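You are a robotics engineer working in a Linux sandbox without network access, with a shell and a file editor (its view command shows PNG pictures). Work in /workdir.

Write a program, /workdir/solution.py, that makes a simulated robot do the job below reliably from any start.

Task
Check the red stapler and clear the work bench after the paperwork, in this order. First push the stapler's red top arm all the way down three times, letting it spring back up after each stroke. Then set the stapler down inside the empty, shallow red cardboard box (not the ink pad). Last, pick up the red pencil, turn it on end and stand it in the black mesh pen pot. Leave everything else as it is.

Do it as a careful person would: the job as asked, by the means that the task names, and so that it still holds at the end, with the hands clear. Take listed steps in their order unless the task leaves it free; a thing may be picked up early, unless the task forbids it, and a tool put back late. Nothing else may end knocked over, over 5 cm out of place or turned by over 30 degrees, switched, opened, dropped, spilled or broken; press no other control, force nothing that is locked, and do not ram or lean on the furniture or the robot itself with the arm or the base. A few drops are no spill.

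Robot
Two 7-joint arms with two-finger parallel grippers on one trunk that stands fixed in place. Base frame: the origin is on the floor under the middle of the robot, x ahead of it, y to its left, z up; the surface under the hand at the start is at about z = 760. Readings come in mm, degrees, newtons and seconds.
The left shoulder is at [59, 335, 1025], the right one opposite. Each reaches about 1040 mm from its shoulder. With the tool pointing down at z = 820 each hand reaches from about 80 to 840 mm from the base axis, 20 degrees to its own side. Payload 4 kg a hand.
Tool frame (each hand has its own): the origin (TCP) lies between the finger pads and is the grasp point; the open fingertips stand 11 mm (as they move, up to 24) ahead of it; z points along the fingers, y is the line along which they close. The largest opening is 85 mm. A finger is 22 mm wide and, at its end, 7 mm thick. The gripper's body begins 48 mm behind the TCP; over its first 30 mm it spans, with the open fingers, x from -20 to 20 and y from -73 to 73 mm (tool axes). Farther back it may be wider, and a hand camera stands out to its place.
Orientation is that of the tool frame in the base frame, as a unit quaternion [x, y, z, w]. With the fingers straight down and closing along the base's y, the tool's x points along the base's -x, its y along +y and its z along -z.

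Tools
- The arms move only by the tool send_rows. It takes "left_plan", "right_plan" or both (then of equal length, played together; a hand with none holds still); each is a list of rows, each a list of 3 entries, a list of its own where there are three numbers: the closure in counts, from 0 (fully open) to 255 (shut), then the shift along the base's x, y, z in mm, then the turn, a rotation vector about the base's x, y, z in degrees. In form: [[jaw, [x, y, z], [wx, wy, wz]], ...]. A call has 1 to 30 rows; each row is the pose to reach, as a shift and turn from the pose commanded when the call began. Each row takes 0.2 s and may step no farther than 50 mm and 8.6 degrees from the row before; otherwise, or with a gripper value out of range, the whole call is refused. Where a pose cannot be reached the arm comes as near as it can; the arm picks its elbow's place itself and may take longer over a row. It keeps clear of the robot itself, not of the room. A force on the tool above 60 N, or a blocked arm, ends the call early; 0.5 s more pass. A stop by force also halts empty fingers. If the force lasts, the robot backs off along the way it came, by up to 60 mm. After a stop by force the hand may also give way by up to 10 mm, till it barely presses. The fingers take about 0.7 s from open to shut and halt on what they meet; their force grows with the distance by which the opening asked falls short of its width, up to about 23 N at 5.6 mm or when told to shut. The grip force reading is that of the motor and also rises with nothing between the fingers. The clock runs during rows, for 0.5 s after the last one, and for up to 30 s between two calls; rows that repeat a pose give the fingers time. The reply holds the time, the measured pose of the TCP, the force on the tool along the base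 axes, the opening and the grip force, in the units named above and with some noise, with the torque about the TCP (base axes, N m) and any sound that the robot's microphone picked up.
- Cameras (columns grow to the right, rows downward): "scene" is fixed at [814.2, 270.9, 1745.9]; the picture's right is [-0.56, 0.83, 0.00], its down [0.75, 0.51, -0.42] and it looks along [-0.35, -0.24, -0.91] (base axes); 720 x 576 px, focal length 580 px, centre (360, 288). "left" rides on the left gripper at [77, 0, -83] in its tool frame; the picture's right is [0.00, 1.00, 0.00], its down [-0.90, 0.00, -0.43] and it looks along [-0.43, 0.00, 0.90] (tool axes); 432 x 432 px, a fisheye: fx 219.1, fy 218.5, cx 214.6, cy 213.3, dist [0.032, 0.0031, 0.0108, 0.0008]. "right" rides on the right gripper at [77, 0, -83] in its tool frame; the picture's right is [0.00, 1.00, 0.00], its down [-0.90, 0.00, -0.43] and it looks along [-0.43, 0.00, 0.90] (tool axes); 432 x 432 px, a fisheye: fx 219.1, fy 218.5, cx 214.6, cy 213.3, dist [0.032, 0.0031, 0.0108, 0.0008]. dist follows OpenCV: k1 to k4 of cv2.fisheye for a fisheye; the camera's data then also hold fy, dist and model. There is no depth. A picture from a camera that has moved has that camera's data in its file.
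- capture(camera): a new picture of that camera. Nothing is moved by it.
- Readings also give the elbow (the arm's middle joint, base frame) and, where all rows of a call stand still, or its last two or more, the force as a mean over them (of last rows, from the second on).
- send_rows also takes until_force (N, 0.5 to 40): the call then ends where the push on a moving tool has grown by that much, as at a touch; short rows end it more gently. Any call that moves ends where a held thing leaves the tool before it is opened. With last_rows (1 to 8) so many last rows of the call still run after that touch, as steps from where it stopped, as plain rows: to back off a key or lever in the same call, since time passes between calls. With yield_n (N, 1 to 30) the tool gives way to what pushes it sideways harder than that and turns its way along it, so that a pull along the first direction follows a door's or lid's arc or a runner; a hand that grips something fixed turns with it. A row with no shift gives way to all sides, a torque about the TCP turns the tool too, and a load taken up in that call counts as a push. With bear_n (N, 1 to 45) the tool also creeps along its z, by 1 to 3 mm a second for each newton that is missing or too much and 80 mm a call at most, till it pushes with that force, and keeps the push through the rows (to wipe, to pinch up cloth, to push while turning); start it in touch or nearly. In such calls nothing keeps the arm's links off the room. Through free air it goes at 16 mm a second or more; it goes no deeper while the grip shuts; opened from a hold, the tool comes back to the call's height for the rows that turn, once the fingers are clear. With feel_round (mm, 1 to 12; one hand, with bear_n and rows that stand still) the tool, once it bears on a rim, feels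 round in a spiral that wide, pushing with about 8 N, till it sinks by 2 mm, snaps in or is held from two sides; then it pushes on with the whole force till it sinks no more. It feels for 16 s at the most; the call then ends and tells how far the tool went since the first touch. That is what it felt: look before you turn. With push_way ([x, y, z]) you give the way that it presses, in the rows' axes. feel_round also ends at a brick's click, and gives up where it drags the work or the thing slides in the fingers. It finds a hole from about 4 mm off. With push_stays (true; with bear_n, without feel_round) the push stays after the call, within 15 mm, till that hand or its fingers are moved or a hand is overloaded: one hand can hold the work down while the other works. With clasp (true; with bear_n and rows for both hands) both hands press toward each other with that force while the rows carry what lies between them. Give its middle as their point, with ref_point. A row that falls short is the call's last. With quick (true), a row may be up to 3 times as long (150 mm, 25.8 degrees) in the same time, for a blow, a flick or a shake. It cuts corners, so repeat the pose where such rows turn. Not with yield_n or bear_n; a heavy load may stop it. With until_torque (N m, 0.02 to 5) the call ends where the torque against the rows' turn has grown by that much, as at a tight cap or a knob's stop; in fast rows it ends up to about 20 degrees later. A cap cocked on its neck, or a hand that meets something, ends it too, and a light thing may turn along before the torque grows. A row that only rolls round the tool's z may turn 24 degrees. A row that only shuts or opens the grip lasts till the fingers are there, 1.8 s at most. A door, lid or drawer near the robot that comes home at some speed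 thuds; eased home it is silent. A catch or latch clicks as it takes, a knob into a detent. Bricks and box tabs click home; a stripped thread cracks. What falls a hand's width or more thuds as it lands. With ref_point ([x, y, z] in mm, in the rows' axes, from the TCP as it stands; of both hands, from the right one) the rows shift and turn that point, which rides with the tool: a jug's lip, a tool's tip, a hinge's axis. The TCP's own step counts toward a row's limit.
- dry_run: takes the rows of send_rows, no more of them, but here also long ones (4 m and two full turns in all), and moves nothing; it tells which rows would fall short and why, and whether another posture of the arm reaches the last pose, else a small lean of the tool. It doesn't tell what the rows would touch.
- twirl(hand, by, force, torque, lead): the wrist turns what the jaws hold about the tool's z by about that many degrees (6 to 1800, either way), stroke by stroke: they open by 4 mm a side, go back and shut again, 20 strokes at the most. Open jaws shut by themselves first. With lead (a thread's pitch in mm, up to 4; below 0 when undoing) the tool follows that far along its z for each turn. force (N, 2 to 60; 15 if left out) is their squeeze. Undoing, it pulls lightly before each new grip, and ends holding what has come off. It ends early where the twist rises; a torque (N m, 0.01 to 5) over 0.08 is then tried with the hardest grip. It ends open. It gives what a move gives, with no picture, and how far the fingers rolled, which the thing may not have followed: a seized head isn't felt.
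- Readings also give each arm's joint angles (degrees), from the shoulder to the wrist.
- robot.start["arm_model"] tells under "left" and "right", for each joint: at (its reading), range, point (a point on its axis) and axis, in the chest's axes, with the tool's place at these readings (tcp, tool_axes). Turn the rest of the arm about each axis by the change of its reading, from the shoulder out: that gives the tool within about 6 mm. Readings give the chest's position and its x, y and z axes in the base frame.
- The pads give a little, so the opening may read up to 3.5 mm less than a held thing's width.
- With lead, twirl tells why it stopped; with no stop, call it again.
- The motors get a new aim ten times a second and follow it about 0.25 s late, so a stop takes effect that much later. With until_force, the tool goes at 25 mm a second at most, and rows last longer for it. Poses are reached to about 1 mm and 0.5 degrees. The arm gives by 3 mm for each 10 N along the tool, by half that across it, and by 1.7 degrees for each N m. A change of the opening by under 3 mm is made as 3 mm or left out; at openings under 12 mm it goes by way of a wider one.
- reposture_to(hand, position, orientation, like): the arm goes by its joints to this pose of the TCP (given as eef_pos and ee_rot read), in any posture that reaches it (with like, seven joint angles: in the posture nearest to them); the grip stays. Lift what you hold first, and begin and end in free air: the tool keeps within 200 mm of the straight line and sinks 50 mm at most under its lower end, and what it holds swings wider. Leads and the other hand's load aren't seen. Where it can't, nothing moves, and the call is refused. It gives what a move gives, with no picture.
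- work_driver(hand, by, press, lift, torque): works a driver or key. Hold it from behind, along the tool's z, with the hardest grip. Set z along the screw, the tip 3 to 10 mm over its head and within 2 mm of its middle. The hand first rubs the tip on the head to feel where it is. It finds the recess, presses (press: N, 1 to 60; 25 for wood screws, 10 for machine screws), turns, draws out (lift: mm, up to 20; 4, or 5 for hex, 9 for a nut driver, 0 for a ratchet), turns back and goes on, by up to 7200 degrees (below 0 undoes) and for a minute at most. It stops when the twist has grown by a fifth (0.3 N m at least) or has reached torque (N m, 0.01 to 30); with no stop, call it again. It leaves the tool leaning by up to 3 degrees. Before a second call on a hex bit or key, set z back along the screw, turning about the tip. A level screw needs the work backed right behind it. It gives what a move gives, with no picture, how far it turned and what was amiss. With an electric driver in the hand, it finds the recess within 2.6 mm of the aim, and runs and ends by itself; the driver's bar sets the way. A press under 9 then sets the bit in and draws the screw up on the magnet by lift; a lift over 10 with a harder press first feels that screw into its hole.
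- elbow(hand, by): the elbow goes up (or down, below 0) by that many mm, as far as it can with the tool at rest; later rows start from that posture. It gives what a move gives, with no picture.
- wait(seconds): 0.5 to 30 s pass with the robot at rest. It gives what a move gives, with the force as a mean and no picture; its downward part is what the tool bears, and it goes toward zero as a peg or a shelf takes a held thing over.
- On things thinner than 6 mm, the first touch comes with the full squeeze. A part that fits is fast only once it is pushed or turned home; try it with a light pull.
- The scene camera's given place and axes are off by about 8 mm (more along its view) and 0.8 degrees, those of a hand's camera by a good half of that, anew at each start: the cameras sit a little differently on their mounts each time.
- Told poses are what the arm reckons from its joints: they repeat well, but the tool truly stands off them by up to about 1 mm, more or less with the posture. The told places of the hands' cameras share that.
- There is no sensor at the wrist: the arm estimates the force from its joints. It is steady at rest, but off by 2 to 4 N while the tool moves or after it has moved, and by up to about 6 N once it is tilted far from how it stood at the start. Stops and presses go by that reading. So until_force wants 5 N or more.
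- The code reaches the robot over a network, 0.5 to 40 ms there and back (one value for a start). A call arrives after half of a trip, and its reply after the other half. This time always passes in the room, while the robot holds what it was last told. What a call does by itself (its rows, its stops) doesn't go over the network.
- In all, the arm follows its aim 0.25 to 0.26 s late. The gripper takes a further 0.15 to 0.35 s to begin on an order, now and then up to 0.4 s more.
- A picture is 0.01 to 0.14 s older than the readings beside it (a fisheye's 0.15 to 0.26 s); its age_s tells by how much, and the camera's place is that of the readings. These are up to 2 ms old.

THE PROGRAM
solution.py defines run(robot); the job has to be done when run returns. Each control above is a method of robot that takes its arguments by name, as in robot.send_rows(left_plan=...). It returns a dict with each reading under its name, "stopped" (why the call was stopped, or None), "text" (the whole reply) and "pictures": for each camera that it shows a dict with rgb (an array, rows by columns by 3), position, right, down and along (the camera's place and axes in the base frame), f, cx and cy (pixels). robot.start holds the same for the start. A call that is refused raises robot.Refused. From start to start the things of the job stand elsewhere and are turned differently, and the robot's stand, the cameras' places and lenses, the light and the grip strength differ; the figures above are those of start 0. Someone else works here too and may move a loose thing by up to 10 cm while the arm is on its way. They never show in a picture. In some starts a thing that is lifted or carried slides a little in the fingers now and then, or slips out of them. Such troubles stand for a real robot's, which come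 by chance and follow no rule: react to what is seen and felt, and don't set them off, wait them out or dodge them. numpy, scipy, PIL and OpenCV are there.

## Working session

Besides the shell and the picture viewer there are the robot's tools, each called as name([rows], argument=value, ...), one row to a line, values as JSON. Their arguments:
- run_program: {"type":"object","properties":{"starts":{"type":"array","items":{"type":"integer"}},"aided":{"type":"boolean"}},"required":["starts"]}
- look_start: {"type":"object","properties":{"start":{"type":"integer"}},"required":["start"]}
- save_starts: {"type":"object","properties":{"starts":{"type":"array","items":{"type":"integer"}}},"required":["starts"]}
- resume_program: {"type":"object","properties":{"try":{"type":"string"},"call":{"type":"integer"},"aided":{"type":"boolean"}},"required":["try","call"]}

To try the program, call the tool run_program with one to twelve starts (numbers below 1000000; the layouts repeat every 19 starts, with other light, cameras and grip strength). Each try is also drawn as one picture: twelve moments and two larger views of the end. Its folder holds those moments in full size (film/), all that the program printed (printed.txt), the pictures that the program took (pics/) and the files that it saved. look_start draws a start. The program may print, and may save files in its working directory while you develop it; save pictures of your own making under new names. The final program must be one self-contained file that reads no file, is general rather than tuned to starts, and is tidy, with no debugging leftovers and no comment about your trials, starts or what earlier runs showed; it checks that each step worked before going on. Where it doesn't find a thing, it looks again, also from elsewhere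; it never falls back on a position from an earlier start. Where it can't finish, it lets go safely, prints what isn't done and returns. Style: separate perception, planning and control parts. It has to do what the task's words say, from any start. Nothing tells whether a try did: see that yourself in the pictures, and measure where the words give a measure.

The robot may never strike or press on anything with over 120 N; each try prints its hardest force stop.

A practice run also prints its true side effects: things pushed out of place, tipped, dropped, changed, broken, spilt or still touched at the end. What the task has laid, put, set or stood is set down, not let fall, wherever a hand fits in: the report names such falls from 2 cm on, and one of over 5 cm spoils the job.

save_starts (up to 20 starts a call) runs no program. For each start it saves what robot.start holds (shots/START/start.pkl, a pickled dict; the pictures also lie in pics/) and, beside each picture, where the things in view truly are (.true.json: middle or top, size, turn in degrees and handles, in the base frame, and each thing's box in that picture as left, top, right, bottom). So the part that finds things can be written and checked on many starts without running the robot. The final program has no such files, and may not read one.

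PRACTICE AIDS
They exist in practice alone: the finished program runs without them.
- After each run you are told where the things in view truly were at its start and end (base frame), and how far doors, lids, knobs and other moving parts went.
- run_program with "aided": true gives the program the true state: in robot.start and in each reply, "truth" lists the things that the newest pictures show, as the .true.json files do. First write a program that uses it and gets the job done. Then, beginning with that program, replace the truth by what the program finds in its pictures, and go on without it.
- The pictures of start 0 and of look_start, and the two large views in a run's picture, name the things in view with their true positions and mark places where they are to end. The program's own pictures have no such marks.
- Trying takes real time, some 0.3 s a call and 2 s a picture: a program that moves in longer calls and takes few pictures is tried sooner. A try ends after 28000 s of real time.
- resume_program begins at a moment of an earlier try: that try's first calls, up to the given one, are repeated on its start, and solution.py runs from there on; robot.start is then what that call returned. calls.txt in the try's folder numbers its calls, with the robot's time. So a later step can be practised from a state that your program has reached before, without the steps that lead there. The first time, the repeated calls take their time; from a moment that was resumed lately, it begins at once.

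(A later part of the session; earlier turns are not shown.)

```bash
cd /workdir && cat dev/build.sh && dev/build.sh && wc solution.py parts/*.py && awk 'length>120{print FILENAME": "FNR}' solution.py; python3 -m pyflakes solution.py 2>&1 | head; cat parts/a_geo.py
```

```text
#!/bin/bash
# usage: build.sh extra files...
cd /workdir; cat parts/[a-e]*.py "$@" > solution.py && python -c "import runpy; runpy.run_path('solution.py')['run']; print('ok')" && (python -m pyflakes solution.py 2>/dev/null; true)
ok
  1532   8262  74385 solution.py
   170    751   6115 parts/a_geo.py
   182   1122   9432 parts/b1_view.py
   346   2135  17830 parts/b2_things.py
   370   2224  19847 parts/c_plan.py
   147    639   6259 parts/d_ctrl.py
   317   1391  14902 parts/e_job.py
  3064  16524 148770 total
python3.13: No module named pyflakes
"""Test the stapler with three strokes, set it in the card box, stand the pencil in the pen pot.

The file has five parts: geometry, perception (pictures to places), planning (places to
routes), control (routes to motion) and the job, which joins them and checks every step.
Lengths are in mm, angles in degrees, forces in newtons, places in the robot's base frame.
"""
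import itertools
from dataclasses import dataclass, replace
from types import SimpleNamespace

import cv2
import numpy as np
from scipy import optimize
from scipy.spatial.transform import Rotation

# ======================================================================================
# Geometry
# ======================================================================================

BENCH_Z = 760.0
WORK_AREA = ((400.0, -560.0), (1000.0, 560.0))
UP = np.array([0.0, 0.0, 1.0])
HANDS = ("left", "right")
SIDE = {"left": 1.0, "right": -1.0}
CAMERA_IN_TOOL = np.array([77.0, 0.0, -83.0])


def other_hand(hand):
    return HANDS[1 - HANDS.index(hand)]


def heading(yaw):
    """Level unit vector(s) for an angle from the base's x."""
    a = np.radians(yaw)
    return np.stack([np.cos(a), np.sin(a), np.zeros_like(a)], axis=-1)


def bearing(vector):
    return float(np.degrees(np.arctan2(vector[1], vector[0])))


def wrap(angle, period=360.0):
    return (angle + period / 2) % period - period / 2


def ramp(values, low, high):
    return np.clip((values - low) / (high - low), 0.0, 1.0)


def lattice(xs, ys, zs):
    return np.array(list(itertools.product(xs, ys, zs)), float)


def tool_axes(yaw, tilt):
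    """Tool axes as columns. At tilt 0 the fingers point down and the camera's side faces
    yaw; a positive tilt swings the fingers towards that side. The jaws close level."""
    ahead = heading(yaw)
    c, s = np.cos(np.radians(tilt))[..., None], np.sin(np.radians(tilt))[..., None]
    x, z = c * ahead + s * UP, s * ahead - c * UP
    return np.stack([x, np.cross(z, x), z], axis=-1)


def tilt_for(upward):
    """The tilt at which a direction riding with the tool points up."""
    return float(np.degrees(np.arctan2(upward[0], -upward[2])))


def pose_of(position, yaw, tilt=0.0):
    """A hand's pose is the array [x, y, z, yaw, tilt]."""
    return np.array([*position, yaw, tilt], float)


def pose_with(point, in_tool, yaw, tilt=0.0):
    """The pose that puts a point riding with the tool at a point of the base frame."""
    return pose_of(point - tool_axes(yaw, tilt) @ in_tool, yaw, tilt)


def raised(pose, by):
    return pose + np.array([0.0, 0.0, by, 0.0, 0.0])


def pose_gap(first, second):
    """Level distance and angle between two poses."""
    way = second - first
    return float(np.hypot(*way[:2])), float(np.hypot(wrap(way[3]), way[4]))


def row_count(way, step, turn):
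    return int(max(1, np.ceil(np.linalg.norm(way[:3]) / step), np.ceil(np.hypot(*way[3:]) / turn)))


@dataclass(frozen=True)
class Frame:
    """An origin with axes as columns. For a thing seen, the score tells how well the picture agrees."""
    position: np.ndarray
    axes: np.ndarray
    score: float = 0.0

    @classmethod
    def level(cls, position, yaw):
        return cls(np.array(position, float), np.stack([heading(yaw), heading(yaw + 90), UP], axis=1))

    @classmethod
    def of_pose(cls, pose):
        return cls(pose[:3], tool_axes(pose[3], pose[4]))

    @property
    def yaw(self):
        return bearing(self.axes[:, 0])

    def place(self, points):
        return points @ self.axes.T + self.position

    def local(self, points):
        return (points - self.position) @ self.axes

    def holding(self, other):
        """The other frame as it is seen from this one."""
        return replace(other, position=self.local(other.position), axes=self.axes.T @ other.axes)

    def carrying(self, held):
        """The inverse of holding."""
        return replace(held, position=self.place(held.position), axes=self.axes @ held.axes)

    def moved(self, step):
        """Shifted along and turned about its own axes."""
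        step = np.array(step, float)
        turn = Rotation.from_rotvec(step[3:], degrees=True).as_matrix()
        return replace(self, position=self.place(step[:3]), axes=self.axes @ turn)

    def turned(self, angle):
        return self.moved((0, 0, 0, 0, 0, angle))

    def distance(self, other):
        return float(np.linalg.norm((self.position - other.position)[:2]))

    def near(self, other, distance, angle):
        """Whether it lies about where the other does, either way round."""
        return self.distance(other) <= distance and abs(wrap(self.yaw - other.yaw, 180)) <= angle


# Outline of a hand in its tool frame, without the fingers.
HAND_OUTLINE = np.vstack([
    lattice((-20, 20), (-73, -36, 0, 36, 73), (-48, -78)),     # palm and knuckles
    lattice((-38, 38), (-38, 0, 38), (-85, -130)),             # body
    lattice((-66,), (-18, 18), (-85, -135)),                   # block opposite the camera
    lattice((60, 95), (-20, 20), (-80, -110)),                 # camera
    lattice((92,), (-50, 0, 50), (-145, -180)),                # housing above the camera
    lattice((-48, 48), (-48, 48), (-200, -260, -330)),         # wrist
])
FINGER_OUTLINE = lattice((-11, 11), (-45, 0, 45), (18,))


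def finger_reach(opening):
    """How far the fingertips stand ahead of the TCP."""
    return 24.0 - 13.0 * (opening / 85.0) ** 2.3


def gripper_parts(opening):
    """Convex pieces of a gripper in its tool frame."""
    tip, gap = finger_reach(opening), opening / 2
    parts = [np.vstack([lattice((-20, 20), (-36, 36), (-50,)), lattice((-38, 38), (-40, 40), (-85,))])]
    for side in (-1, 1):
        pad = lattice((-11, 11), (gap, gap + 9), (tip - 2, tip - 40))
        inner = np.vstack([lattice((-19, 19), (gap + 2, gap + 22), (tip - 40,)),
                           lattice((-19, 19), (7, 22), (-80,))])
        outer = np.vstack([lattice((-14, 14), (gap + 8, gap + 28), (tip - 42,)),
                           lattice((-14, 14), (30, 72), (-62, -90))])
        parts += [part * [1, side, 1] for part in (pad, inner, outer)]
    return parts
```

```bash
cd /workdir && cat parts/b1_view.py
```

```text
# ======================================================================================
# Perception
# ======================================================================================

WOOD = (1.0, 0.77, 0.55)


def balanced(rgb):
    """The colour planes, scaled so that the bench's wood has the colour WOOD."""
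    planes = cv2.split(cv2.GaussianBlur(np.asarray(rgb, np.float32), (0, 0), 0.6))
    red, green, blue = planes
    hue = (green - blue) / (np.abs(red - blue) + 8)
    wood = (hue > 0.25) & (hue < 0.68) & (red - blue > 0.2 * red) & (red > 70)
    if wood.mean() < 0.02:
        return [plane / 200 for plane in planes]
    level = np.median(red[wood])
    return [plane * np.float32(share / level / np.median(plane[wood] / red[wood]))
            for plane, share in zip(planes, WOOD)]


class View:
    """A picture with its camera. The correction is a shift and a turn in the camera's axes."""

    def __init__(self, picture, correction=np.zeros(6)):
        self.picture = picture
        self.fisheye = picture.get("model") == "fisheye"
        self.focal = np.array([picture["f"], picture.get("fy", picture["f"])], float)
        self.centre = np.array([picture["cx"], picture["cy"]], float)
        if self.fisheye:
            self.angles = np.linspace(0.0, 1.75, 400)
            powers = self.angles[:, None] ** np.array([2, 4, 6, 8])
            self.radii = self.angles * (1 + powers @ np.asarray(picture["dist"], float))
        self.set_correction(correction)

        red, green, blue = balanced(picture["rgb"])
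        scale = np.maximum(red, blue) + 0.06
        self.brightness = np.log(red + 0.08)
        self.warmth = np.log(np.maximum(red - blue, 0) + 0.08)
        self.redness = (red - green) / scale
        self.crimson = np.minimum(red - 4 * green + 3 * blue, 1.5 * (red - blue)) / scale
        # The stapler's arm is paler and less crimson than the box, whose thin fringes are left out.
        shade = np.minimum(ramp(self.crimson, -0.2, 0.4), 1 - 0.7 * ramp(self.crimson, 0.5, 0.8))
        self.scarlet = cv2.morphologyEx(shade * ramp(green, 0.0, 0.25), cv2.MORPH_OPEN, np.ones((5, 5)))
        self.blackness = ramp(np.minimum(1 - (red - blue) / (1 - WOOD[2]), 1.6 * (1 - red)), 0.3, 0.8)
        self.clear = np.ones(red.shape, np.uint8)
        if self.fisheye:
            rows, columns = np.indices(self.clear.shape)
            self.clear[np.hypot(columns - self.centre[0], rows - self.centre[1]) > 1.16 * self.focal[0]] = 0

    def set_correction(self, correction):
        told = np.array([self.picture[key] for key in ("right", "down", "along")], float).T
        self.position = np.array(self.picture["position"], float) + told @ correction[:3]
        self.axes = told @ Rotation.from_rotvec(correction[3:], degrees=True).as_matrix()

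    def project(self, points):
        local = (points - self.position) @ self.axes
        if not self.fisheye:
            return self.centre + self.focal * local[..., :2] / np.maximum(local[..., 2:], 1e-3)
        aside = np.linalg.norm(local[..., :2], axis=-1) + 1e-9
        radius = np.interp(np.arctan2(aside, local[..., 2]), self.angles, self.radii)
        return self.centre + self.focal * local[..., :2] * (radius / aside)[..., None]

    def rays(self, pixels):
        flat = (pixels - self.centre) / self.focal
        radius = np.linalg.norm(flat, axis=-1, keepdims=True) + 1e-9
        angle = np.interp(radius, self.radii, self.angles) if self.fisheye else np.arctan(radius)
        return np.concatenate([flat / radius * np.sin(angle), np.cos(angle)], axis=-1) @ self.axes.T

    def on_level(self, pixels, height):
        rays = self.rays(pixels)
        return self.position + rays * (height - self.position[2]) / rays[..., 2:]

    def mm_per_pixel(self, point):
        return np.linalg.norm(point - self.position) / self.focal[0]

    def sample(self, image, pixels):
        """The image's values at an array (rows, columns, 2) of pixels; NaN where hidden."""
        pixels = np.clip(pixels, -10, 5000).astype(np.float32)
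        values = cv2.remap(image, pixels, None, cv2.INTER_LINEAR)
        values[cv2.remap(self.clear, pixels, None, cv2.INTER_NEAREST) == 0] = np.nan
        return values

    def outline(self, points, count=90):
        """Points along the outline of a convex body, as (first corner, second corner, share)."""
        offsets = points - self.position
        units = offsets / np.linalg.norm(offsets, axis=1, keepdims=True)
        frame = np.linalg.svd(units.mean(axis=0)[None])[2]
        depth = np.maximum(np.abs(offsets @ frame[0]), 1e-3)
        flat = (offsets @ frame[1:].T / depth[:, None]).astype(np.float32)
        first = cv2.convexHull(flat, returnPoints=False)[:, 0]
        second = np.roll(first, -1)
        ends = np.concatenate([[0], np.cumsum(np.linalg.norm(units[second] - units[first], axis=1))])
        spots = (np.arange(count) + 0.5) / count * ends[-1]
        edge = np.searchsorted(ends, spots) - 1
        return first[edge], second[edge], ((spots - ends[edge]) / np.diff(ends)[edge])[:, None]

    def hide(self, points, margin=3):
        """Mark what lies behind a convex body as unseen."""
        if ((points - self.position) @ self.axes[:, 2]).max() < 0:
            return
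        first, second, share = self.outline(points)
        rim = self.project(points[first] * (1 - share) + points[second] * share)
        rim = np.clip(rim, -3000, 3000).round().astype(np.int32)
        cv2.fillPoly(self.clear, [rim], 0)
        cv2.polylines(self.clear, [rim], True, 0, 2 * margin)


class Grid:
    """A level grid of points; rows run along the base's x and columns along its y."""

    def __init__(self, low, high, step, height):
        self.low, self.step = np.array(low[:2], float), step
        xs, ys = (np.arange(a, b, step) for a, b in zip(low[:2], high[:2]))
        self.points = np.stack(np.meshgrid(xs, ys, [height], indexing="ij"), axis=-1)[:, :, 0]

    def seen_by(self, view, image):
        """The image laid out on the grid; NaN where it is hidden or seen too flatly."""
        values = view.sample(image, view.project(self.points))
        offsets = view.position - self.points
        values[offsets[..., 2] < 0.5 * np.linalg.norm(offsets, axis=-1)] = np.nan
        return values

    def point(self, row, column):
        return np.array([*(self.low + self.step * np.array([row, column])), self.points[0, 0, 2]])


def matched_pixels(first, second):
    """Pixels of two views that show the same marks on the bench."""
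    middle = (first.position + second.position) / 2
    grid = Grid(middle - 330, middle + 330, 1.0, BENCH_Z)
    maps = [grid.seen_by(view, view.brightness) for view in (first, second)]
    half, search = 13, 22 if second.fisheye else 40
    size = 2 * half + 9
    usable = cv2.erode(np.isfinite(maps[0] + maps[1]).astype(np.uint8), np.ones((size, size), np.uint8))
    border = half + search + 1
    usable = np.pad(usable[border:-border, border:-border], border)
    maps = [np.nan_to_num(m, nan=0.0) for m in maps]
    maps = [cv2.GaussianBlur(m, (0, 0), 1.0) - cv2.GaussianBlur(m, (0, 0), 8.0) for m in maps]
    corners = cv2.goodFeaturesToTrack(maps[0], 250, 0.002, 9, mask=usable, blockSize=9)
    pairs = []
    for column, row in [] if corners is None else corners[:, 0].astype(int):
        patch = maps[0][row - half:row + half + 1, column - half:column + half + 1]
        wide = half + search
        fits = cv2.matchTemplate(maps[1][row - wide:row + wide + 1, column - wide:column + wide + 1],
                                 patch, cv2.TM_CCOEFF_NORMED)
        i, j = np.unravel_index(fits.argmax(), fits.shape)
        if fits[i, j] > 0.75 and 0 < i < 2 * search and 0 < j < 2 * search:
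            shift = (i - search + peak_offset(*fits[i - 1:i + 2, j]),
                     j - search + peak_offset(*fits[i, j - 1:j + 2]))
            pairs.append([first.project(grid.point(row, column)),
                          second.project(grid.point(row + shift[0], column + shift[1]))])
    return np.array(pairs).reshape(-1, 2, 2)


def peak_offset(before, peak, after):
    return np.clip(0.5 * (after - before) / np.maximum(2 * peak - before - after, 1e-6), -0.5, 0.5)


def calibrate(views, known=()):
    """How a camera sits on its mount, from marks on the bench that its views share with each other
    or with known views. Gives the correction and the number of marks that agree with it."""
    pairs = [*itertools.combinations(views, 2), *itertools.product(known, views)]
    matches = [(a, b, matched_pixels(a, b)) for a, b in pairs]

    def gaps(values):
        for view in views:
            view.set_correction(values[:6])
        parts = []
        for a, b, pixels in matches:
            gap = a.on_level(pixels[:, 0], BENCH_Z + values[6]) - b.on_level(pixels[:, 1], BENCH_Z + values[6])
            parts.append(gap[:, :2])
        return np.concatenate(parts)

    spread = np.array([4, 4, 4, 0.45, 0.45, 0.45, 1] if views[0].fisheye else [8, 8, 12, 0.8, 0.8, 0.8, 0.1])
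    values = np.zeros(7)
    for tolerance in (30.0, 12.0, 6.0, 3.0, 1.5, 1.0, 0.7, 0.7):
        weights = 1 / (1 + (gaps(values) ** 2).sum(axis=1, keepdims=True) / tolerance ** 2)
        values = optimize.least_squares(
            lambda v: np.concatenate([(gaps(v) * weights).ravel() / 2, v / spread]), values).x
    return values[:6], int((np.linalg.norm(gaps(values), axis=1) < 1.5).sum())
```

```bash
cd /workdir && head -c 29000 parts/b2_things.py
```

```text
def oblong(length, width):
    return lambda along, across: (np.abs(along) < length / 2) & (np.abs(across) < width / 2)


def disc(radius):
    return lambda along, across: np.hypot(along, across) < radius


def likely_places(region, step, yaws, height, map_of, inner, outer, count=3):
    """Places where the map of a grid at that height is high in the inner shape and low between the two."""
    grid = Grid(*region, step, BENCH_Z + height)
    values = map_of(grid).astype(np.float32)
    offsets = step * (np.indices((2 * int(115 / step) + 1,) * 2) - int(115 / step))
    best = np.full(values.shape, -np.inf)
    best_yaw = np.zeros(values.shape)
    for yaw in yaws:
        along, across = (np.tensordot(heading(a)[:2], offsets, 1) for a in (yaw, yaw + 90))
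        inside, around = inner(along, across), outer(along, across) & ~inner(along, across)
        kernel = (inside / inside.sum() - around / around.sum()).astype(np.float32)
        score = cv2.filter2D(values, -1, kernel, borderType=cv2.BORDER_CONSTANT)
        best_yaw[score > best] = yaw
        best = np.maximum(best, score)
    places = []
    for _ in range(count):
        row, column = np.unravel_index(best.argmax(), best.shape)
        if best[row, column] < 0.15:
            break
        point = grid.point(row, column)
        places.append(Frame.level([*point[:2], BENCH_Z], best_yaw[row, column]))
        best[np.linalg.norm(grid.points - point, axis=2) < 35] = -np.inf
    return places


def thin_parts(image, size):
    """How far each pixel stands out from all that is wider than the size."""
    return cv2.morphologyEx(image, cv2.MORPH_TOPHAT, cv2.getStructuringElement(cv2.MORPH_ELLIPSE, (size, size)))


def nearest_edges(view, image, contrast, pixels, normals, reach):
    """For each pixel: the way to the best edge along its normal, how clear that edge is (0 to 1),
    and whether the pixel is in view."""
    offsets = np.arange(-reach - 2.5, reach + 2.6, 0.5)
    profiles = view.sample(image, pixels[:, None] + normals[:, None] * offsets[:, None])
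    means = np.lib.stride_tricks.sliding_window_view(profiles, 5, axis=1).mean(axis=2)
    response, offsets = contrast(means[:, :-6], means[:, 6:]), offsets[5:-5]
    seen = np.isfinite(response[:, np.abs(offsets) <= 1]).all(axis=1)
    response = np.nan_to_num(response)
    peak = (response * (1 - 0.3 * np.abs(offsets) / reach))[:, 1:-1].argmax(axis=1) + 1
    before, strength, after = (response[np.arange(len(peak)), peak + k] for k in (-1, 0, 1))
    return offsets[peak] + 0.5 * peak_offset(before, strength, after), ramp(strength, 0.3, 1.0) * seen, seen


def fit_outline(view, image, contrast, body, guess, spread, reach, least):
    """Moves a convex body till its outline lies on the image's edges. The spread tells how free
    it is along and about its own axes, the reach how far off the guess may be. The score is
    that of the worse of its two level directions, and drops if less than the least share is seen."""
    spread = np.array(spread, float)
    free = np.flatnonzero(spread)
    step = np.zeros(6)
    scale = view.mm_per_pixel(guess.place(body.mean(axis=0)))
    for pixel_reach in np.ceil(np.geomspace(max(3.0, reach / scale), 3.0, 7)):
        frame = guess.moved(step)
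        first, second, share = view.outline(frame.place(body))
        rim = body[first] * (1 - share) + body[second] * share
        pixels = view.project(frame.place(rim))
        tangents = view.project(frame.place(rim + 0.01 * (body[second] - body[first]))) - pixels
        normals = tangents[:, ::-1] * [1, -1] / (np.linalg.norm(tangents, axis=1, keepdims=True) + 1e-9)
        normals *= np.sign(((pixels - pixels.mean(axis=0)) * normals).sum())
        misses, trust, seen = nearest_edges(view, image, contrast, pixels, normals, pixel_reach)
        slopes = np.stack([((view.project(guess.moved(step + nudge).place(rim)) - pixels) * normals).sum(axis=1)
                           for nudge in 0.1 * np.eye(6)[free]], axis=1) / 0.1
        change = np.zeros(len(free))
        for tolerance in (pixel_reach, pixel_reach / 2, pixel_reach / 3):
            weights = trust / (1 + ((misses - slopes @ change) / tolerance) ** 2)
            change = np.linalg.solve((slopes.T * weights) @ slopes + np.diag(spread[free] ** -2.0),
                                     slopes.T @ (weights * misses) - step[free] / spread[free] ** 2)
        step[free] += change
    agreement = trust * np.exp(-0.5 * ((misses - slopes @ change) / (1.0 + 0.4 / scale)) ** 2)
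    facing = slopes[:, :2] ** 2 / ((slopes[:, :2] ** 2).sum(axis=1, keepdims=True) + 1e-9)
    scores = agreement @ facing / np.maximum(seen @ facing, least * facing.sum(axis=0) + 1e-9)
    return replace(guess.moved(step), score=float(scores.min()))


def best_of(frames):
    return max(frames, key=lambda frame: frame.score, default=None)


class Stapler:
    """Origin under its middle, x towards its nose. It is seen by its red top arm."""

    NAME = "stapler"
    SURE = 0.6
    # Cross-sections of the arm: place along it, half width, lower and upper edge.
    SECTIONS = np.array([
        (-72.1, 10.8, 23.5, 40.1), (-68.3, 16.7, 26.5, 42.2), (-50, 17.7, 29.5, 46.3), (-21, 18.1, 35.5, 53.1),
        (16, 18.6, 38.5, 58.3), (44, 17.5, 43.5, 57.6), (60.3, 16, 44.5, 56.8), (65, 12, 44, 56.1),
        (67, 5, 43.5, 54.7)])
    PROFILE = np.array([(1.0, 0.0), (0.99, 0.54), (0.92, 0.75), (0.5, 1.0)])    # shares of width, height
    ARM = np.array([(along, side * half * wide, low + (high - low) * tall)
                    for (along, half, low, high), (wide, tall), side
                    in itertools.product(SECTIONS, PROFILE, (-1, 1))])
    BASE = lattice((-75, -25, 25, 75), (-19, 19), (0, 12))
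    BODY = np.vstack([ARM, BASE])
    # How free a fit is along and about its axes.
    STANDING, ASKEW = (30, 30, 1, 0, 0, 20), (20, 20, 6, 4, 8, 15)
    HELD_FAST, HELD_LOOSE = (0.7, 0.7, 0.7, 0, 0, 0.7), (15, 1.5, 5, 0.5, 5, 1.5)

    @staticmethod
    def contrast(inside, outside):
        return (inside - outside) / 0.15

    @classmethod
    def fit(cls, view, guess, least=0.3, spread=STANDING, reach=10.0):
        return fit_outline(view, view.scarlet, cls.contrast, cls.ARM, guess, spread, reach, least)

    @classmethod
    def fit_held(cls, view, guess):
        """In the fingers it may have slid along itself or swung about the pads."""
        unmoved = cls.fit(view, guess, spread=cls.HELD_FAST, reach=1.0)
        if unmoved.score > 0.72:
            return unmoved
        moved = best_of(cls.fit(view, guess.moved((slide, 0, 0, 0, swing, 0)), spread=cls.HELD_LOOSE)
                        for slide in (-14, 0, 14) for swing in (-10, 0, 10))
        return moved if moved.score > unmoved.score + 0.12 else unmoved

    @classmethod
    def find(cls, view, region, least=0.85):
        """It stands on the bench, or else askew on something low."""
        def colours(grid):
            coloured = ramp(view.crimson, 0.0, 0.25) - ramp(view.crimson, 0.55, 0.68)
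            return np.nan_to_num(grid.seen_by(view, coloured), nan=0.3)

        places = likely_places(region, 3.0, np.arange(0, 180, 7.5), 45, colours, oblong(138, 32), oblong(180, 75))
        places = [place.turned(turn) for place in places for turn in (0, 180)]
        standing = best_of(cls.fit(view, place, least) for place in places)
        if standing and standing.score < 0.7:
            propped = best_of(cls.fit(view, place.moved((0, 0, lift, 0, pitch, 0)), least, cls.ASKEW)
                              for place in places[:2] for lift, pitch in ((4, 0), (15, -10), (15, 10), (26, 0)))
            if propped.score > standing.score + 0.15:
                return propped
        return standing and standing.moved((0, 0, BENCH_Z - standing.position[2], 0, 0, 0))


class Box:
    """Origin under its middle, x along its length."""

    NAME = "box"
    SURE = 0.55
    LENGTH, WIDTH, HEIGHT, WALL, FLOOR = 170.0, 112.0, 26.0, 3.0, 4.0
    BODY = np.vstack([lattice((-84, 84), (-53.5, 53.5), (0,)), lattice((-85, 85), (-56.5, 56.5), (24.5,))])

    @staticmethod
    def contrast(inside, outside):
        return (inside - outside) / 0.5 * ramp(inside, 0.2, 0.45)

    @classmethod
    def fit(cls, view, guess, least=0.2):
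        return fit_outline(view, view.crimson, cls.contrast, cls.BODY, guess, (30, 30, 1, 0, 0, 20), 16.0, least)

    @classmethod
    def find(cls, view, region, least=0.7):
        def colours(grid):
            return np.nan_to_num(grid.seen_by(view, ramp(view.crimson, 0.1, 0.6)), nan=0.4)

        places = likely_places(region, 4.0, np.arange(0, 180, 7.5), 16, colours,
                               oblong(cls.LENGTH, cls.WIDTH), oblong(200, 150))
        return best_of(cls.fit(view, place.turned(turn), least) for place in places for turn in (0, 90))

    @classmethod
    def contains(cls, box, stapler):
        inside = np.array([cls.LENGTH, cls.WIDTH]) / 2 - cls.WALL
        return bool((np.abs(box.local(stapler.place(Stapler.BASE))[:, :2]) < inside + 2.5).all())


class Pot:
    """Origin under its middle."""

    NAME = "pen pot"
    SURE = 0.55
    RADIUS, HEIGHT, FLOOR, PENS_HEIGHT = 40.0, 98.0, 4.0, 132.0
    BODY = (RADIUS * heading(np.arange(0, 360, 7.5))[:, None] + np.outer((0, HEIGHT), UP)).reshape(-1, 3)

    @staticmethod
    def contrast(inside, outside):
        return (outside - inside) / 0.35

    @classmethod
    def fit(cls, view, guess, least=0.6):
        return fit_outline(view, view.brightness, cls.contrast, cls.BODY, guess, (20, 20, 0, 0, 0, 0), 8.0, least)

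    @classmethod
    def find(cls, view, region, least=0.85):
        def blacks(grid):
            return np.nan_to_num(grid.seen_by(view, view.blackness), nan=0.3)

        places = likely_places(region, 2.5, [0], cls.FLOOR, blacks, disc(cls.RADIUS), disc(60), count=6)
        return best_of(cls.fit(view, place.moved((x, y, 0, 0, 0, 0)), least)
                       for place in places for x, y in ((0, 0), (12, 0), (-12, 0), (0, 12), (0, -12)))

    @classmethod
    def pens_bearing(cls, view, pot):
        """Which way its pens lean: seen from above, they cover the wood that shows through the mesh."""
        bearings = np.arange(0, 360, 5.0)
        ring = pot.position + cls.HEIGHT * UP + np.arange(31, 37)[:, None, None] * heading(bearings)
        warmth = np.nan_to_num(view.sample(view.warmth, view.project(ring)), nan=-1.5).mean(axis=0)
        apart = np.abs(wrap(bearings[:, None] - bearings))
        within, beside = apart <= 15, (apart >= 30) & (apart <= 45)
        return float(bearings[((beside / beside.sum() - within / within.sum()) @ warmth).argmax()])


class Pencil:
    """Origin in the middle of its coloured part, x towards its bare point."""

    NAME = "pencil"
    SURE = 0.65
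    HALF, POINT, RADIUS = 80, 14.0, 4.0
    BODY = lattice(np.linspace(-HALF - POINT, HALF + POINT, 12), (0,), (0,))
    FERRULE = (np.abs(np.arange(2 * HALF + 1) - 17) <= 7).astype(float)    # mm by mm from the eraser

    @classmethod
    def best_line(cls, view, guess, reach, grain, slide):
        """The line of the guess's x-y plane that runs along a crimson ridge, with the ridge's
        height and colour at each mm of it."""
        along = np.arange(-cls.HALF - slide, cls.HALF + slide + 1)
        across = np.arange(-2 * reach - 8, 2 * reach + 8.01, grain)
        points = lattice(along, across, (0,)).reshape(len(along), len(across), 3)
        strip = view.sample(view.crimson, view.project(guess.place(points)))
        side = int(7 / grain)
        colours = strip[:, side:-side]
        heights = colours - np.fmax(strip[:, :-2 * side], strip[:, 2 * side:])
        ends = np.array(list(itertools.product(np.arange(-reach, reach + 0.01, grain), repeat=2)))
        middles, slopes = ends.mean(axis=1), (ends[:, 1] - ends[:, 0]) / (2 * cls.HALF)
        columns = np.round((middles[:, None] + slopes[:, None] * along - across[side]) / grain).astype(int)
        rows = np.arange(len(along))
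        best = np.nan_to_num(np.clip(heights, 0, 1))[rows, columns].sum(axis=1).argmax()
        line = guess.moved((0, middles[best], 0, 0, 0, np.degrees(np.arctan(slopes[best]))))
        return line, heights[rows, columns[best]], colours[rows, columns[best]]

    @classmethod
    def fit(cls, view, guess, least=0.35, reach=10.0, slide=25):
        """Looks for it in the guess's x-y plane, so far across and along from the guess."""
        line = cls.best_line(view, guess, reach, 1.0, slide)[0]
        line, heights, colours = cls.best_line(view, line, 2.0, 0.25, slide)
        ridge, red = ramp(heights, 0.1, 0.3), ramp(colours, 0.0, 0.25)
        shifts = np.arange(-slide, slide + 1)
        matches = np.array([np.correlate(np.nan_to_num(ridge - 0.5), 1 - ferrule)
                            - np.correlate(np.nan_to_num(red - 0.5), ferrule) - 0.05 * np.abs(shifts) - doubt
                            for ferrule, doubt in ((cls.FERRULE, 0.0), (cls.FERRULE[::-1], 1.5))])
        flipped, first = np.unravel_index(matches.argmax(), matches.shape)
        marks = (ridge * (0.6 + 0.4 * red))[first:first + len(cls.FERRULE)]
        score = np.nansum(marks) / max(np.isfinite(marks).sum(), least * len(marks))
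        return replace(line.moved((shifts[first], 0, 0, 0, 0, 180 * flipped)), score=float(score))

    @classmethod
    def find(cls, view, region, least=0.85):
        def ridges(grid):
            return ramp(thin_parts(np.nan_to_num(grid.seen_by(view, view.crimson), nan=1.0), 9), 0.1, 0.5)

        places = likely_places(region, 2.0, np.arange(0, 180, 4), cls.RADIUS, ridges,
                               oblong(2 * cls.HALF, 7), oblong(2 * cls.HALF, 30), count=4)
        return best_of(cls.fit(view, place.moved((0, 0, cls.RADIUS, 0, 0, 0)), least) for place in places)

    @classmethod
    def standing_in(cls, view, pot):
        """How well the view shows it leaning on the pot's rim with its foot on the pot's floor."""
        feet = lattice(np.arange(-33, 34, 6), np.arange(-33, 34, 6), (Pot.FLOOR,))
        feet = feet[np.hypot(feet[:, 0], feet[:, 1]) < 36][:, None]
        ways = 34 * heading(np.arange(0, 360, 5.0)) + Pot.HEIGHT * UP - feet
        ways /= np.linalg.norm(ways, axis=2, keepdims=True)
        points = pot.position + feet[:, :, None] + ways[:, :, None] * np.arange(70, 146, 4.0)[:, None]
        redness = view.sample(view.redness, view.project(points.reshape(-1, *points.shape[2:])))
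        return float(ramp(np.nan_to_num(redness), 0.35, 0.5).mean(axis=1).max())


THINGS = (Stapler, Box, Pot, Pencil)


def bare_spots(view, spots, length, width):
    """Those of the spots (frames) round which the view shows nothing but the bench's wood."""
    patch = lattice(np.linspace(-length / 2, length / 2, 41), np.linspace(-width / 2, width / 2, 21), (0,))
    pixels = view.project(np.array([spot.place(patch) for spot in spots]))
    colour, brightness = view.sample(view.crimson, pixels), view.sample(view.brightness, pixels)
    other = (np.abs(colour - np.nanmedian(colour)) > 0.12) | (brightness < np.nanmedian(brightness) - 0.8)
    glare = brightness > view.brightness.max() - 0.02
    return [spot for spot, share in zip(spots, (other & ~glare).mean(axis=1)) if share < 0.01]


class Eyes:
    """Takes pictures and remembers where each thing was seen last."""

    def __init__(self, robot, arms):
        self.robot, self.arms = robot, arms
        self.corrections = {}
        self.things = {}

    def view(self, camera):
        """A new picture, with the hands masked out."""
        picture = self.robot.capture(camera=camera)["pictures"][camera]
        view = View(picture, self.corrections.get(camera, np.zeros(6)))
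        margin = 3 if camera in self.corrections else 14
        for hand in HANDS:
            parts = gripper_parts(self.arms.opening(hand)) + ([] if hand == camera else [HAND_OUTLINE])
            for part in parts:
                view.hide(self.arms.frame(hand).place(part), margin)
        return view

    def calibrate(self, camera, views, known=()):
        """Gives whether enough marks agree on the camera's correction."""
        correction, marks = calibrate(views, known)
        if marks >= 25:
            self.corrections[camera] = correction
        return marks >= 25

    def keep(self, kind, frame):
        """Remember a sighting if it is a sure one."""
        if frame is None or frame.score < kind.SURE:
            return None
        self.things[kind] = frame
        return frame

    def search(self, kind, views, region, **options):
        """The other red things have edges that look like the pencil, so they are masked out for it."""
        for view, other in itertools.product(views, (Stapler, Box)):
            if kind is Pencil and other in self.things:
                view.hide(self.things[other].place(other.BODY))
        return self.keep(kind, best_of(filter(None, (kind.find(view, region, **options) for view in views))))

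    def scan(self, views, kinds):
        """Search the whole bench for these things. Gives those that were not found."""
        return [kind for kind in kinds if not self.search(kind, views, WORK_AREA)]

    def find_near(self, kind, view, **options):
        """Search round the place where a thing was seen last."""
        middle = self.things[kind].position[:2]
        return self.search(kind, [view], (middle - 260, middle + 260), **options)

    def follow(self, kind, view):
        """Fit a thing that should still be about where it was, and may be partly hidden."""
        return self.keep(kind, kind.fit(view, self.things[kind]))

    def unmoved(self, kind, view, distance):
        """Whether a thing is still where it was seen last."""
        seen = kind.fit(view, self.things[kind])
        return seen.score >= kind.SURE and seen.near(self.things[kind], distance, 5)
```

```bash
cd /workdir && cat parts/c_plan.py
```

```text
# ======================================================================================
# Planning
# ======================================================================================

TRAVEL_Z = 950.0
PARK_JOINTS = np.radians([-10.0, 6.0, 0.0, 98.0, 0.0, 76.0, 100.0])
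STAPLER_LIFT, PENCIL_LIFT, OVER_POT = 38.0, 45.0, 165.0
STAPLER_JAWS, PENCIL_JAWS = 62.0, 32.0
PRESS_SPOT = np.array([45.0, 0.0, 59.0])      # on the stapler
PINCH_SPOT = np.array([58.0, 0.0, 0.0])       # on the pencil
PINCH_POINT = np.array([6.0, 0.0, 21.0])      # between the fingertips
PINCHING_OUTLINE = np.vstack(gripper_parts(PENCIL_JAWS))
# Things as blocks: half length, half width, rounding of the corners, height.
BULK = {Stapler: (75, 19, 0, 62), Box: (85, 56, 0, Box.HEIGHT), Pot: (0, 0, 52, Pot.PENS_HEIGHT)}


def clearance(kind, frame, points):
    half_length, half_width, rounding, height = BULK[kind]
    local = frame.local(points)
    beside = np.linalg.norm(np.maximum(np.abs(local[..., :2]) - (half_length, half_width), 0), axis=-1)
    return np.maximum(beside - rounding, local[..., 2] - height)


class Kinematics:
    """One arm's chain, worked out for many postures at once."""

    def __init__(self, start, hand):
        model = start["arm_model"][hand]
        chest, origin = np.array(start["chest axes"]), np.array(start["chest position"])
        self.zero = np.radians(model["at"])
        self.limits = np.radians(model["range"])
        self.points = np.array(model["point"]) @ chest + origin
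        self.axes = np.array(model["axis"]) @ chest
        self.axes /= np.linalg.norm(self.axes, axis=1, keepdims=True)
        self.tcp = np.array(model["tcp"]) @ chest + origin
        self.tool = (np.array(model["tool_axes"]) @ chest).T
        self.shoulder = self.points[1]

    def forward(self, joints):
        """TCP, tool axes, and each joint's point and axis."""
        turn = np.tile(np.eye(3), (len(joints), 1, 1))
        shift = np.zeros((len(joints), 3))
        points, axes = [], []
        for i, (point, axis) in enumerate(zip(self.points, self.axes)):
            points.append(turn @ point + shift)
            axes.append(turn @ axis)
            angle = (joints[:, i] - self.zero[i])[:, None, None]
            cross = np.cross(np.eye(3), axis)
            turn = turn @ (np.eye(3) + np.sin(angle) * cross + (1 - np.cos(angle)) * cross @ cross)
            shift = points[-1] - turn @ point
        return turn @ self.tcp + shift, turn @ self.tool, np.stack(points, 1), np.stack(axes, 1)

    def follow(self, joints, position, rotation):
        """Least joint motion to a nearby pose, as the arm itself moves. Also gives what is
        left of the way and the joints' points."""
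        for _ in range(3):
            tcp, tool, points, axes = self.forward(joints)
            swing = np.cross(tool, rotation, axis=1).sum(axis=2) / 2
            error = np.hstack([(position - tcp) / 300, swing])
            columns = np.concatenate([np.cross(axes, tcp[:, None] - points) / 300, axes], axis=2)
            normal = columns.transpose(0, 2, 1) @ columns + 1e-3 * np.eye(6)
            joints = joints + (columns @ np.linalg.solve(normal, error[..., None]))[..., 0]
        return joints, 300 * np.linalg.norm(error, axis=1), points

    def skeleton(self, joints):
        """Points along the arm from the elbow to the TCP."""
        tcp, _, points, _ = self.forward(joints)
        elbow, wrist = points[:, 3], points[:, 5]
        return np.stack([a + (b - a) * t for a, b in ((elbow, wrist), (wrist, tcp))
                         for t in (0.0, 0.25, 0.5, 0.75, 1.0)], axis=1)


class Rehearsal:
    """Plays routes on an arm's model. The riders are points that go with the tool. They and the
    hand keep off the obstacles, but for a route's last leg, which leads to the work."""

    # Least and comfortable distance to: joint ends, full stretch, the other arm, things, the room.
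    LEAST = np.array([6.0, 15.0, 165.0, 8.0, 0.0])
    COMFORT = np.array([25.0, 30.0, 60.0, 15.0, 40.0])
    CLUTTER_HEIGHT, ELBOW_HEIGHT, SIDE_LIMIT = 30.0, 250.0, 580.0

    def __init__(self, chain, neighbour, obstacles, riders):
        self.chain, self.neighbour, self.obstacles = chain, neighbour, obstacles
        self.outline = np.vstack([HAND_OUTLINE, riders])

    def best(self, joints, routes, costs):
        """The index, poses and cost of the cheapest route, tried with the wrist going either way round."""
        origins = np.arange(len(routes))
        for leg in range(1, routes.shape[1]):
            turn = wrap(routes[:, leg, 3] - routes[:, leg - 1, 3])
            routes[:, leg, 3] = routes[:, leg - 1, 3] + turn
            other_way = routes.copy()
            other_way[:, leg, 3] -= 360 * np.sign(turn)
            worth = (np.abs(turn) > 15) & (np.abs(other_way[:, leg, 3] - routes[:, 0, 3]) < 350)
            routes, origins = np.concatenate([routes, other_way[worth]]), np.concatenate([origins, origins[worth]])
        totals = costs[origins] + self.play(joints, routes)
        best = totals.argmin()
        return origins[best], routes[best], totals[best]

    def play(self, joints, routes):
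        """Cost of each route: infinite where it cannot be driven, low where it is easy."""
        joints = np.tile(joints, (len(routes), 1))
        alive = np.arange(len(routes))
        effort, strain = np.zeros(len(routes)), np.zeros(len(routes))
        totals = np.full(len(routes), np.inf)
        allowed = None
        for leg in range(1, routes.shape[1]):
            ways = routes[:, leg] - routes[:, leg - 1]
            obstacles = self.obstacles if leg < routes.shape[1] - 1 else {}
            for share in np.linspace(0, 1, 1 + max(row_count(way, 40.0, 8.0) for way in ways[alive])):
                poses = routes[alive, leg - 1] + share * ways[alive]
                rotation = tool_axes(poses[:, 3], poses[:, 4])
                moved, error, points = self.chain.follow(joints[alive], poses[:, :3], rotation)
                travel = np.degrees(np.abs(moved - joints[alive])).max(axis=1)
                joints[alive] = moved
                outline = self.outline @ rotation.transpose(0, 2, 1) + poses[:, None, :3]
                spare = self.distances(moved, points, outline, obstacles) - self.LEAST
                if allowed is None:
                    allowed = np.minimum(spare[0] - 1.0, 0.0)    # a tight start may be left
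                effort[alive] += travel / 200
                strain[alive] = np.maximum(strain[alive], (np.maximum(1 - spare / self.COMFORT, 0) ** 2).sum(axis=1))
                alive = alive[(spare >= allowed).all(axis=1) & (error < 3.0) & (travel < 30.0)]
                if not len(alive):
                    return totals
        totals[alive] = effort[alive] + 3 * strain[alive]
        return totals

    def distances(self, joints, points, outline, obstacles):
        to_ends = np.minimum(joints - self.chain.limits[:, 0], self.chain.limits[:, 1] - joints)
        to_arm = np.linalg.norm(self.chain.skeleton(joints)[:, :, None] - self.neighbour, axis=3)
        to_things = outline[:, :len(HAND_OUTLINE), 2].min(axis=1) - BENCH_Z - self.CLUTTER_HEIGHT
        for kind, frame in obstacles.items():
            to_things = np.minimum(to_things, clearance(kind, frame, outline).min(axis=1))
        to_room = np.minimum(self.SIDE_LIMIT - np.abs(points[:, 3:, 1]).max(axis=1),
                             points[:, 3, 2] - BENCH_Z - self.ELBOW_HEIGHT)
        return np.stack([np.degrees(to_ends).min(axis=1), np.degrees(joints[:, 3]),
                         to_arm.min(axis=(1, 2)), to_things, to_room], axis=1)


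def way(here, goal):
    """Poses that lead an empty hand to a goal. A far one is reached by way of the travel height,
    where the arm's reach is shorter."""
    height = TRAVEL_Z if pose_gap(here, goal)[0] > 60 else 0.0
    return [pose + max(0.0, height - pose[2]) * np.array([-0.4, 0, 1, 0, 0]) for pose in (here, goal)] + [goal]


def park_pose(hand):
    return pose_of((400.0, 400.0 * SIDE[hand], 1060.0), -90.0 * SIDE[hand])


def lookouts(hand):
    """Poses from which a hand's camera sees the bench from different sides."""
    side = SIDE[hand]
    return [pose_with(np.array([x, side * y, z]), CAMERA_IN_TOOL, side * yaw, tilt)
            for x, y, z, yaw, tilt in ((690, 210, 1050, -90, 15), (590, -20, 1045, -10, 25), (680, 130, 1050, 60, 8))]


def relay_spots(things):
    """Places between the arms where the stapler might change hands, the best first."""
    spots = [Frame.level(point, yaw) for point in lattice(range(500, 690, 30), range(-150, 151, 25), (BENCH_Z,))
             for yaw in (0, 45, 90, 135)]
    spots = [spot for spot in spots if clearance(Box, things[Box], spot.place(Stapler.BASE)).min() > 30]
    if Pencil in things:
        spots = [spot for spot in spots if clearance(Stapler, spot, things[Pencil].place(Pencil.BODY)).min() > 25]
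    return sorted(spots, key=lambda spot: np.hypot(spot.position[0] - 580, spot.position[1]))


def setting_pose(held, goal):
    """The pose that sets a held thing level on a goal."""
    tilt = tilt_for(held.axes[:, 2])
    return pose_with(goal.position, held.position, goal.yaw - bearing(tool_axes(0.0, tilt) @ held.axes[:, 0]), tilt)


def pencil_foot(held):
    """The held pencil's free end and the direction from there to the grip, in the tool frame."""
    along = held.axes[:, 0]
    if along[0] < 0:
        return held.position + (Pencil.HALF + Pencil.POINT) * along, -along
    return held.position - Pencil.HALF * along, along


class Planner:
    """Lays out the ways of doing a move and picks the best that an arm can drive. A way is a cost
    and named stages, each a list of poses. A plan has these stages, its hand and its cost."""

    def __init__(self, start, arms, things):
        self.chains = {hand: Kinematics(start, hand) for hand in HANDS}
        self.arms, self.things = arms, things

    def choose(self, hands, ways_of, avoid=(Pot,), riders=FINGER_OUTLINE):
        """The cheapest plan for one of the hands, or None."""
        obstacles = {kind: self.things[kind] for kind in avoid if kind in self.things}
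        plans = []
        for hand in hands:
            here, other = self.arms.pose(hand), other_hand(hand)
            costs, ways = zip(*ways_of(hand, here))
            routes = np.array([np.vstack([here, *stages.values()]) for stages in ways])
            neighbour = self.chains[other].skeleton(self.arms.joints(other)[None])[0]
            rehearsal = Rehearsal(self.chains[hand], neighbour, obstacles, riders)
            index, route, cost = rehearsal.best(self.arms.joints(hand), routes, np.array(costs, float))
            if np.isfinite(cost):
                parts = np.split(route[1:], np.cumsum([len(poses) for poses in ways[index].values()]))
                plans.append(SimpleNamespace(hand=hand, cost=cost, **dict(zip(ways[index], parts))))
        return min(plans, key=lambda plan: plan.cost, default=None)

    def reach(self, hand, goal):
        return self.choose([hand], lambda _, here: [(0, dict(move=way(here, goal)))], BULK)

    def outward(self, hand, frame):
        return bearing(frame.position - self.chains[hand].shoulder)

    def press(self, hands):
        """Shut fingers on the nose of the stapler's arm."""
        stapler = self.things[Stapler]

        def ways(_, here):
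            for turn, tilt in itertools.product((0, 180, 90, -90), (0, 20)):
                fingertip = np.array([-tilt / 2, 0.0, finger_reach(0)])
                touch = pose_with(stapler.place(PRESS_SPOT), fingertip, stapler.yaw + turn, tilt)
                look = pose_of(stapler.position + 140 * UP, *touch[3:])
                yield tilt / 20 + turn % 180 / 180, dict(
                    look=way(here, look), ready=[raised(touch, 20)], touch=[touch], push=[raised(touch, -35)])

        return self.choose(hands, ways)

    def move_stapler(self, hands, goal, stapler=None):
        """Grip the stapler across its middle and set it on the goal, either way round."""
        stapler = stapler or self.things[Stapler]

        def ways(_, here):
            for turn, tilt, goal_turn in itertools.product((0, 180), (0, 15, 25), (0, 180)):
                pitch = np.degrees(np.arcsin(stapler.turned(turn).axes[2, 0]))
                grip = pose_of(stapler.place((25 + 0.1 * tilt) * UP), stapler.yaw + turn, tilt + pitch)
                place = setting_pose(Frame.of_pose(grip).holding(stapler), goal.turned(goal_turn))
                yield tilt / 25, dict(
                    look=way(here, raised(grip, 115)), ready=[raised(grip, 68)], grip=[grip],
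                    lift=[raised(grip, STAPLER_LIFT)], carry=[raised(place, STAPLER_LIFT)], place=[place])

        return self.choose(hands, ways)

    def relay(self, spots, goal):
        """The hand and the spot by which the stapler gets within the other hand's reach; None where
        one hand can take it all the way with ease."""
        direct = self.move_stapler(HANDS, goal)
        if direct and direct.cost < 3:
            return None
        relays = []
        for spot, hand in itertools.product(spots, HANDS):
            second = self.move_stapler([other_hand(hand)], goal, spot)
            first = second and self.move_stapler([hand], spot)
            if first:
                relays.append((first.cost + second.cost, hand, spot))
            if len(relays) == 5:
                break
        return min(relays, key=lambda relay: relay[0])[1:] if relays else None

    def carry_stapler(self, hand, held, goal):
        """Low over the bench, or else over the pot."""
        def over(frame):
            return setting_pose(held, Frame.level([*frame.position[:2], BENCH_Z + STAPLER_LIFT], frame.yaw))

        def ways(_, here):
            first = over(Frame.of_pose(here).carrying(held))
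            for turn, climb in itertools.product((0, 180), (0, 115)):
                last = over(goal.turned(turn))
                yield climb / 20, dict(carry=[raised(first, climb), raised(last, climb), last],
                                       place=[setting_pose(held, goal.turned(turn))])

        return self.choose([hand], ways, riders=held.place(Stapler.BODY))

    def view_pot(self):
        """A hand's camera straight over the pot."""
        pot = self.things[Pot]

        def ways(hand, here):
            for turn, tilt in itertools.product((0, -30, 30), (25, 40, 55)):
                look = pose_with(pot.position + 345 * UP, CAMERA_IN_TOOL, self.outward(hand, pot) + turn, tilt)
                yield abs(tilt - 35) / 40, dict(look=way(here, look))

        return self.choose(HANDS, ways)

    def watch_pot(self, hand):
        """A hand's camera beside the pot, square to the hand that holds the pencil."""
        pot, holder_yaw = self.things[Pot], self.arms.pose(other_hand(hand))[3]

        def ways(_, here):
            stances = ((270, 180, 80, 0.0), (310, 0, -30, 0.5))    # facing the pot, or looking back at it
            for side, skew in itertools.product((-90, 90), (0, -20, 20, -35, 35)):
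                away = holder_yaw + side + skew
                for distance, turn, tilt, cost in stances:
                    camera = pot.position + distance * heading(away) + 280 * UP
                    look = pose_with(camera, CAMERA_IN_TOOL, away + turn, tilt)
                    yield cost + abs(skew) / 30, dict(look=way(here, look))

        return self.choose([hand], ways)

    def move_pencil(self, hands, gap):
        """Pinch the pencil near one end, leaning over its length, and stand it on the other."""
        pencil = self.things[Pencil]

        def ways(hand, here):
            ends = ((180, 0.0), (0, 0.7))    # on its point it stays more upright
            for (turn, liking), leaning_look in itertools.product(ends, (False, True)):
                end = pencil.turned(turn)
                grip = pose_with(end.place(PINCH_SPOT), PINCH_POINT, end.yaw, -15.0)
                lift = raised(grip, PENCIL_LIFT)
                room = clearance(Box, self.things[Box], end.place(PINCH_SPOT))
                look = raised(grip, 105) if leaning_look else pose_of(pencil.position + 130 * UP, end.yaw)
                picking = dict(look=way(here, look), ready=[raised(grip, 70)], grip=[grip], lift=[lift])
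                for cost, stages in self.pencil_ways(hand, lift, Frame.of_pose(grip).holding(pencil), gap):
                    yield liking + 2 * leaning_look + 3 * ramp(room, 40, 25) + cost, {**picking, **stages}

        return self.choose(hands, ways, (Pot, Stapler), PINCHING_OUTLINE)

    def fetch_pencil(self, hands, spots):
        """Pinch the pencil by one end, leaning away from it, which reaches farther and into tighter
        places, and lay it on one of the spots. Fingers that shut askew turn it straight."""
        pencil = self.things[Pencil]

        def pinch(frame, skew, tilt):
            return pose_with(frame.place(-PINCH_SPOT), PINCH_POINT * (-1, 1, 1), frame.yaw + skew, tilt)

        def ways(_, here):
            for turn, skew, tilt in itertools.product((0, 180), (0, -15, 15, -30, 30), (10, 22, 35)):
                grip = pinch(pencil.turned(turn), skew, tilt)
                for spot, spot_turn in itertools.product(spots[:2], (0, 180)):
                    place = pinch(spot.moved((0, 0, Pencil.RADIUS, 0, 0, spot_turn)), 0, tilt)
                    yield abs(skew) / 15 + tilt / 35, dict(
                        look=way(here, raised(grip, 105)), ready=[raised(grip, 70)], grip=[grip],
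                        carry=[raised(grip, PENCIL_LIFT), raised(place, PENCIL_LIFT)], place=[place])

        return self.choose(hands, ways, BULK, PINCHING_OUTLINE) if spots else None

    def carry_pencil(self, hand, held, gap):
        return self.choose([hand], lambda _, here: self.pencil_ways(hand, here, held, gap), BULK,
                           held.place(Pencil.BODY))

    def pencil_ways(self, hand, lifted, held, gap):
        """Turn it on end with its foot low, raise it in front of the pot and bring it over."""
        def with_foot_at(pose, height):
            return raised(pose, BENCH_Z + height - Frame.of_pose(pose).place(foot)[2])

        pot, foot = self.things[Pot], pencil_foot(held)[0]
        shoulder = self.chains[hand].shoulder
        drawn_in = shoulder + (lifted[:3] - shoulder) * min(1.0, 620 / np.hypot(*(lifted[:3] - shoulder)[:2]))
        for swing, height in itertools.product((0, -15, 15), (PENCIL_LIFT, 85.0, OVER_POT)):
            yaw = self.outward(hand, pot) + swing
            place = self.standing_pose(held, yaw, gap)
            swung = pose_of(drawn_in, yaw, 10.0)
            upright = pose_with(pot.position - 130 * heading(yaw), foot, yaw, place[4])
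            low = [with_foot_at(pose, height) for pose in (lifted, swung, (swung + upright) / 2, upright)]
            yield max(0.0, abs(wrap(yaw - gap)) - 20) / 30 + abs(swing) / 60 + height / 60, dict(
                carry=low + [with_foot_at(upright, OVER_POT), with_foot_at(place, OVER_POT)], place=[place])

    def standing_pose(self, held, yaw, gap):
        """The pencil's foot in the gap beside the pens, its top leaning away from the hand, towards the rim."""
        foot, upward = pencil_foot(held)
        spot = self.things[Pot].position + 23 * heading(gap + np.clip(wrap(yaw - gap), -20, 20)) + Pot.FLOOR * UP
        return pose_with(spot, foot, yaw, tilt_for(upward) - 6)

    def insert_pencil(self, hand, held, gap):
        def ways(_, here):
            for swing in (0, -12, 12):
                place = self.standing_pose(held, here[3] + swing, gap)
                over = raised(place, OVER_POT - Pot.FLOOR)
                yield abs(swing) / 8, dict(carry=[raised(here, max(0.0, over[2] - here[2])), over], place=[place])

        return self.choose([hand], ways, ())
```

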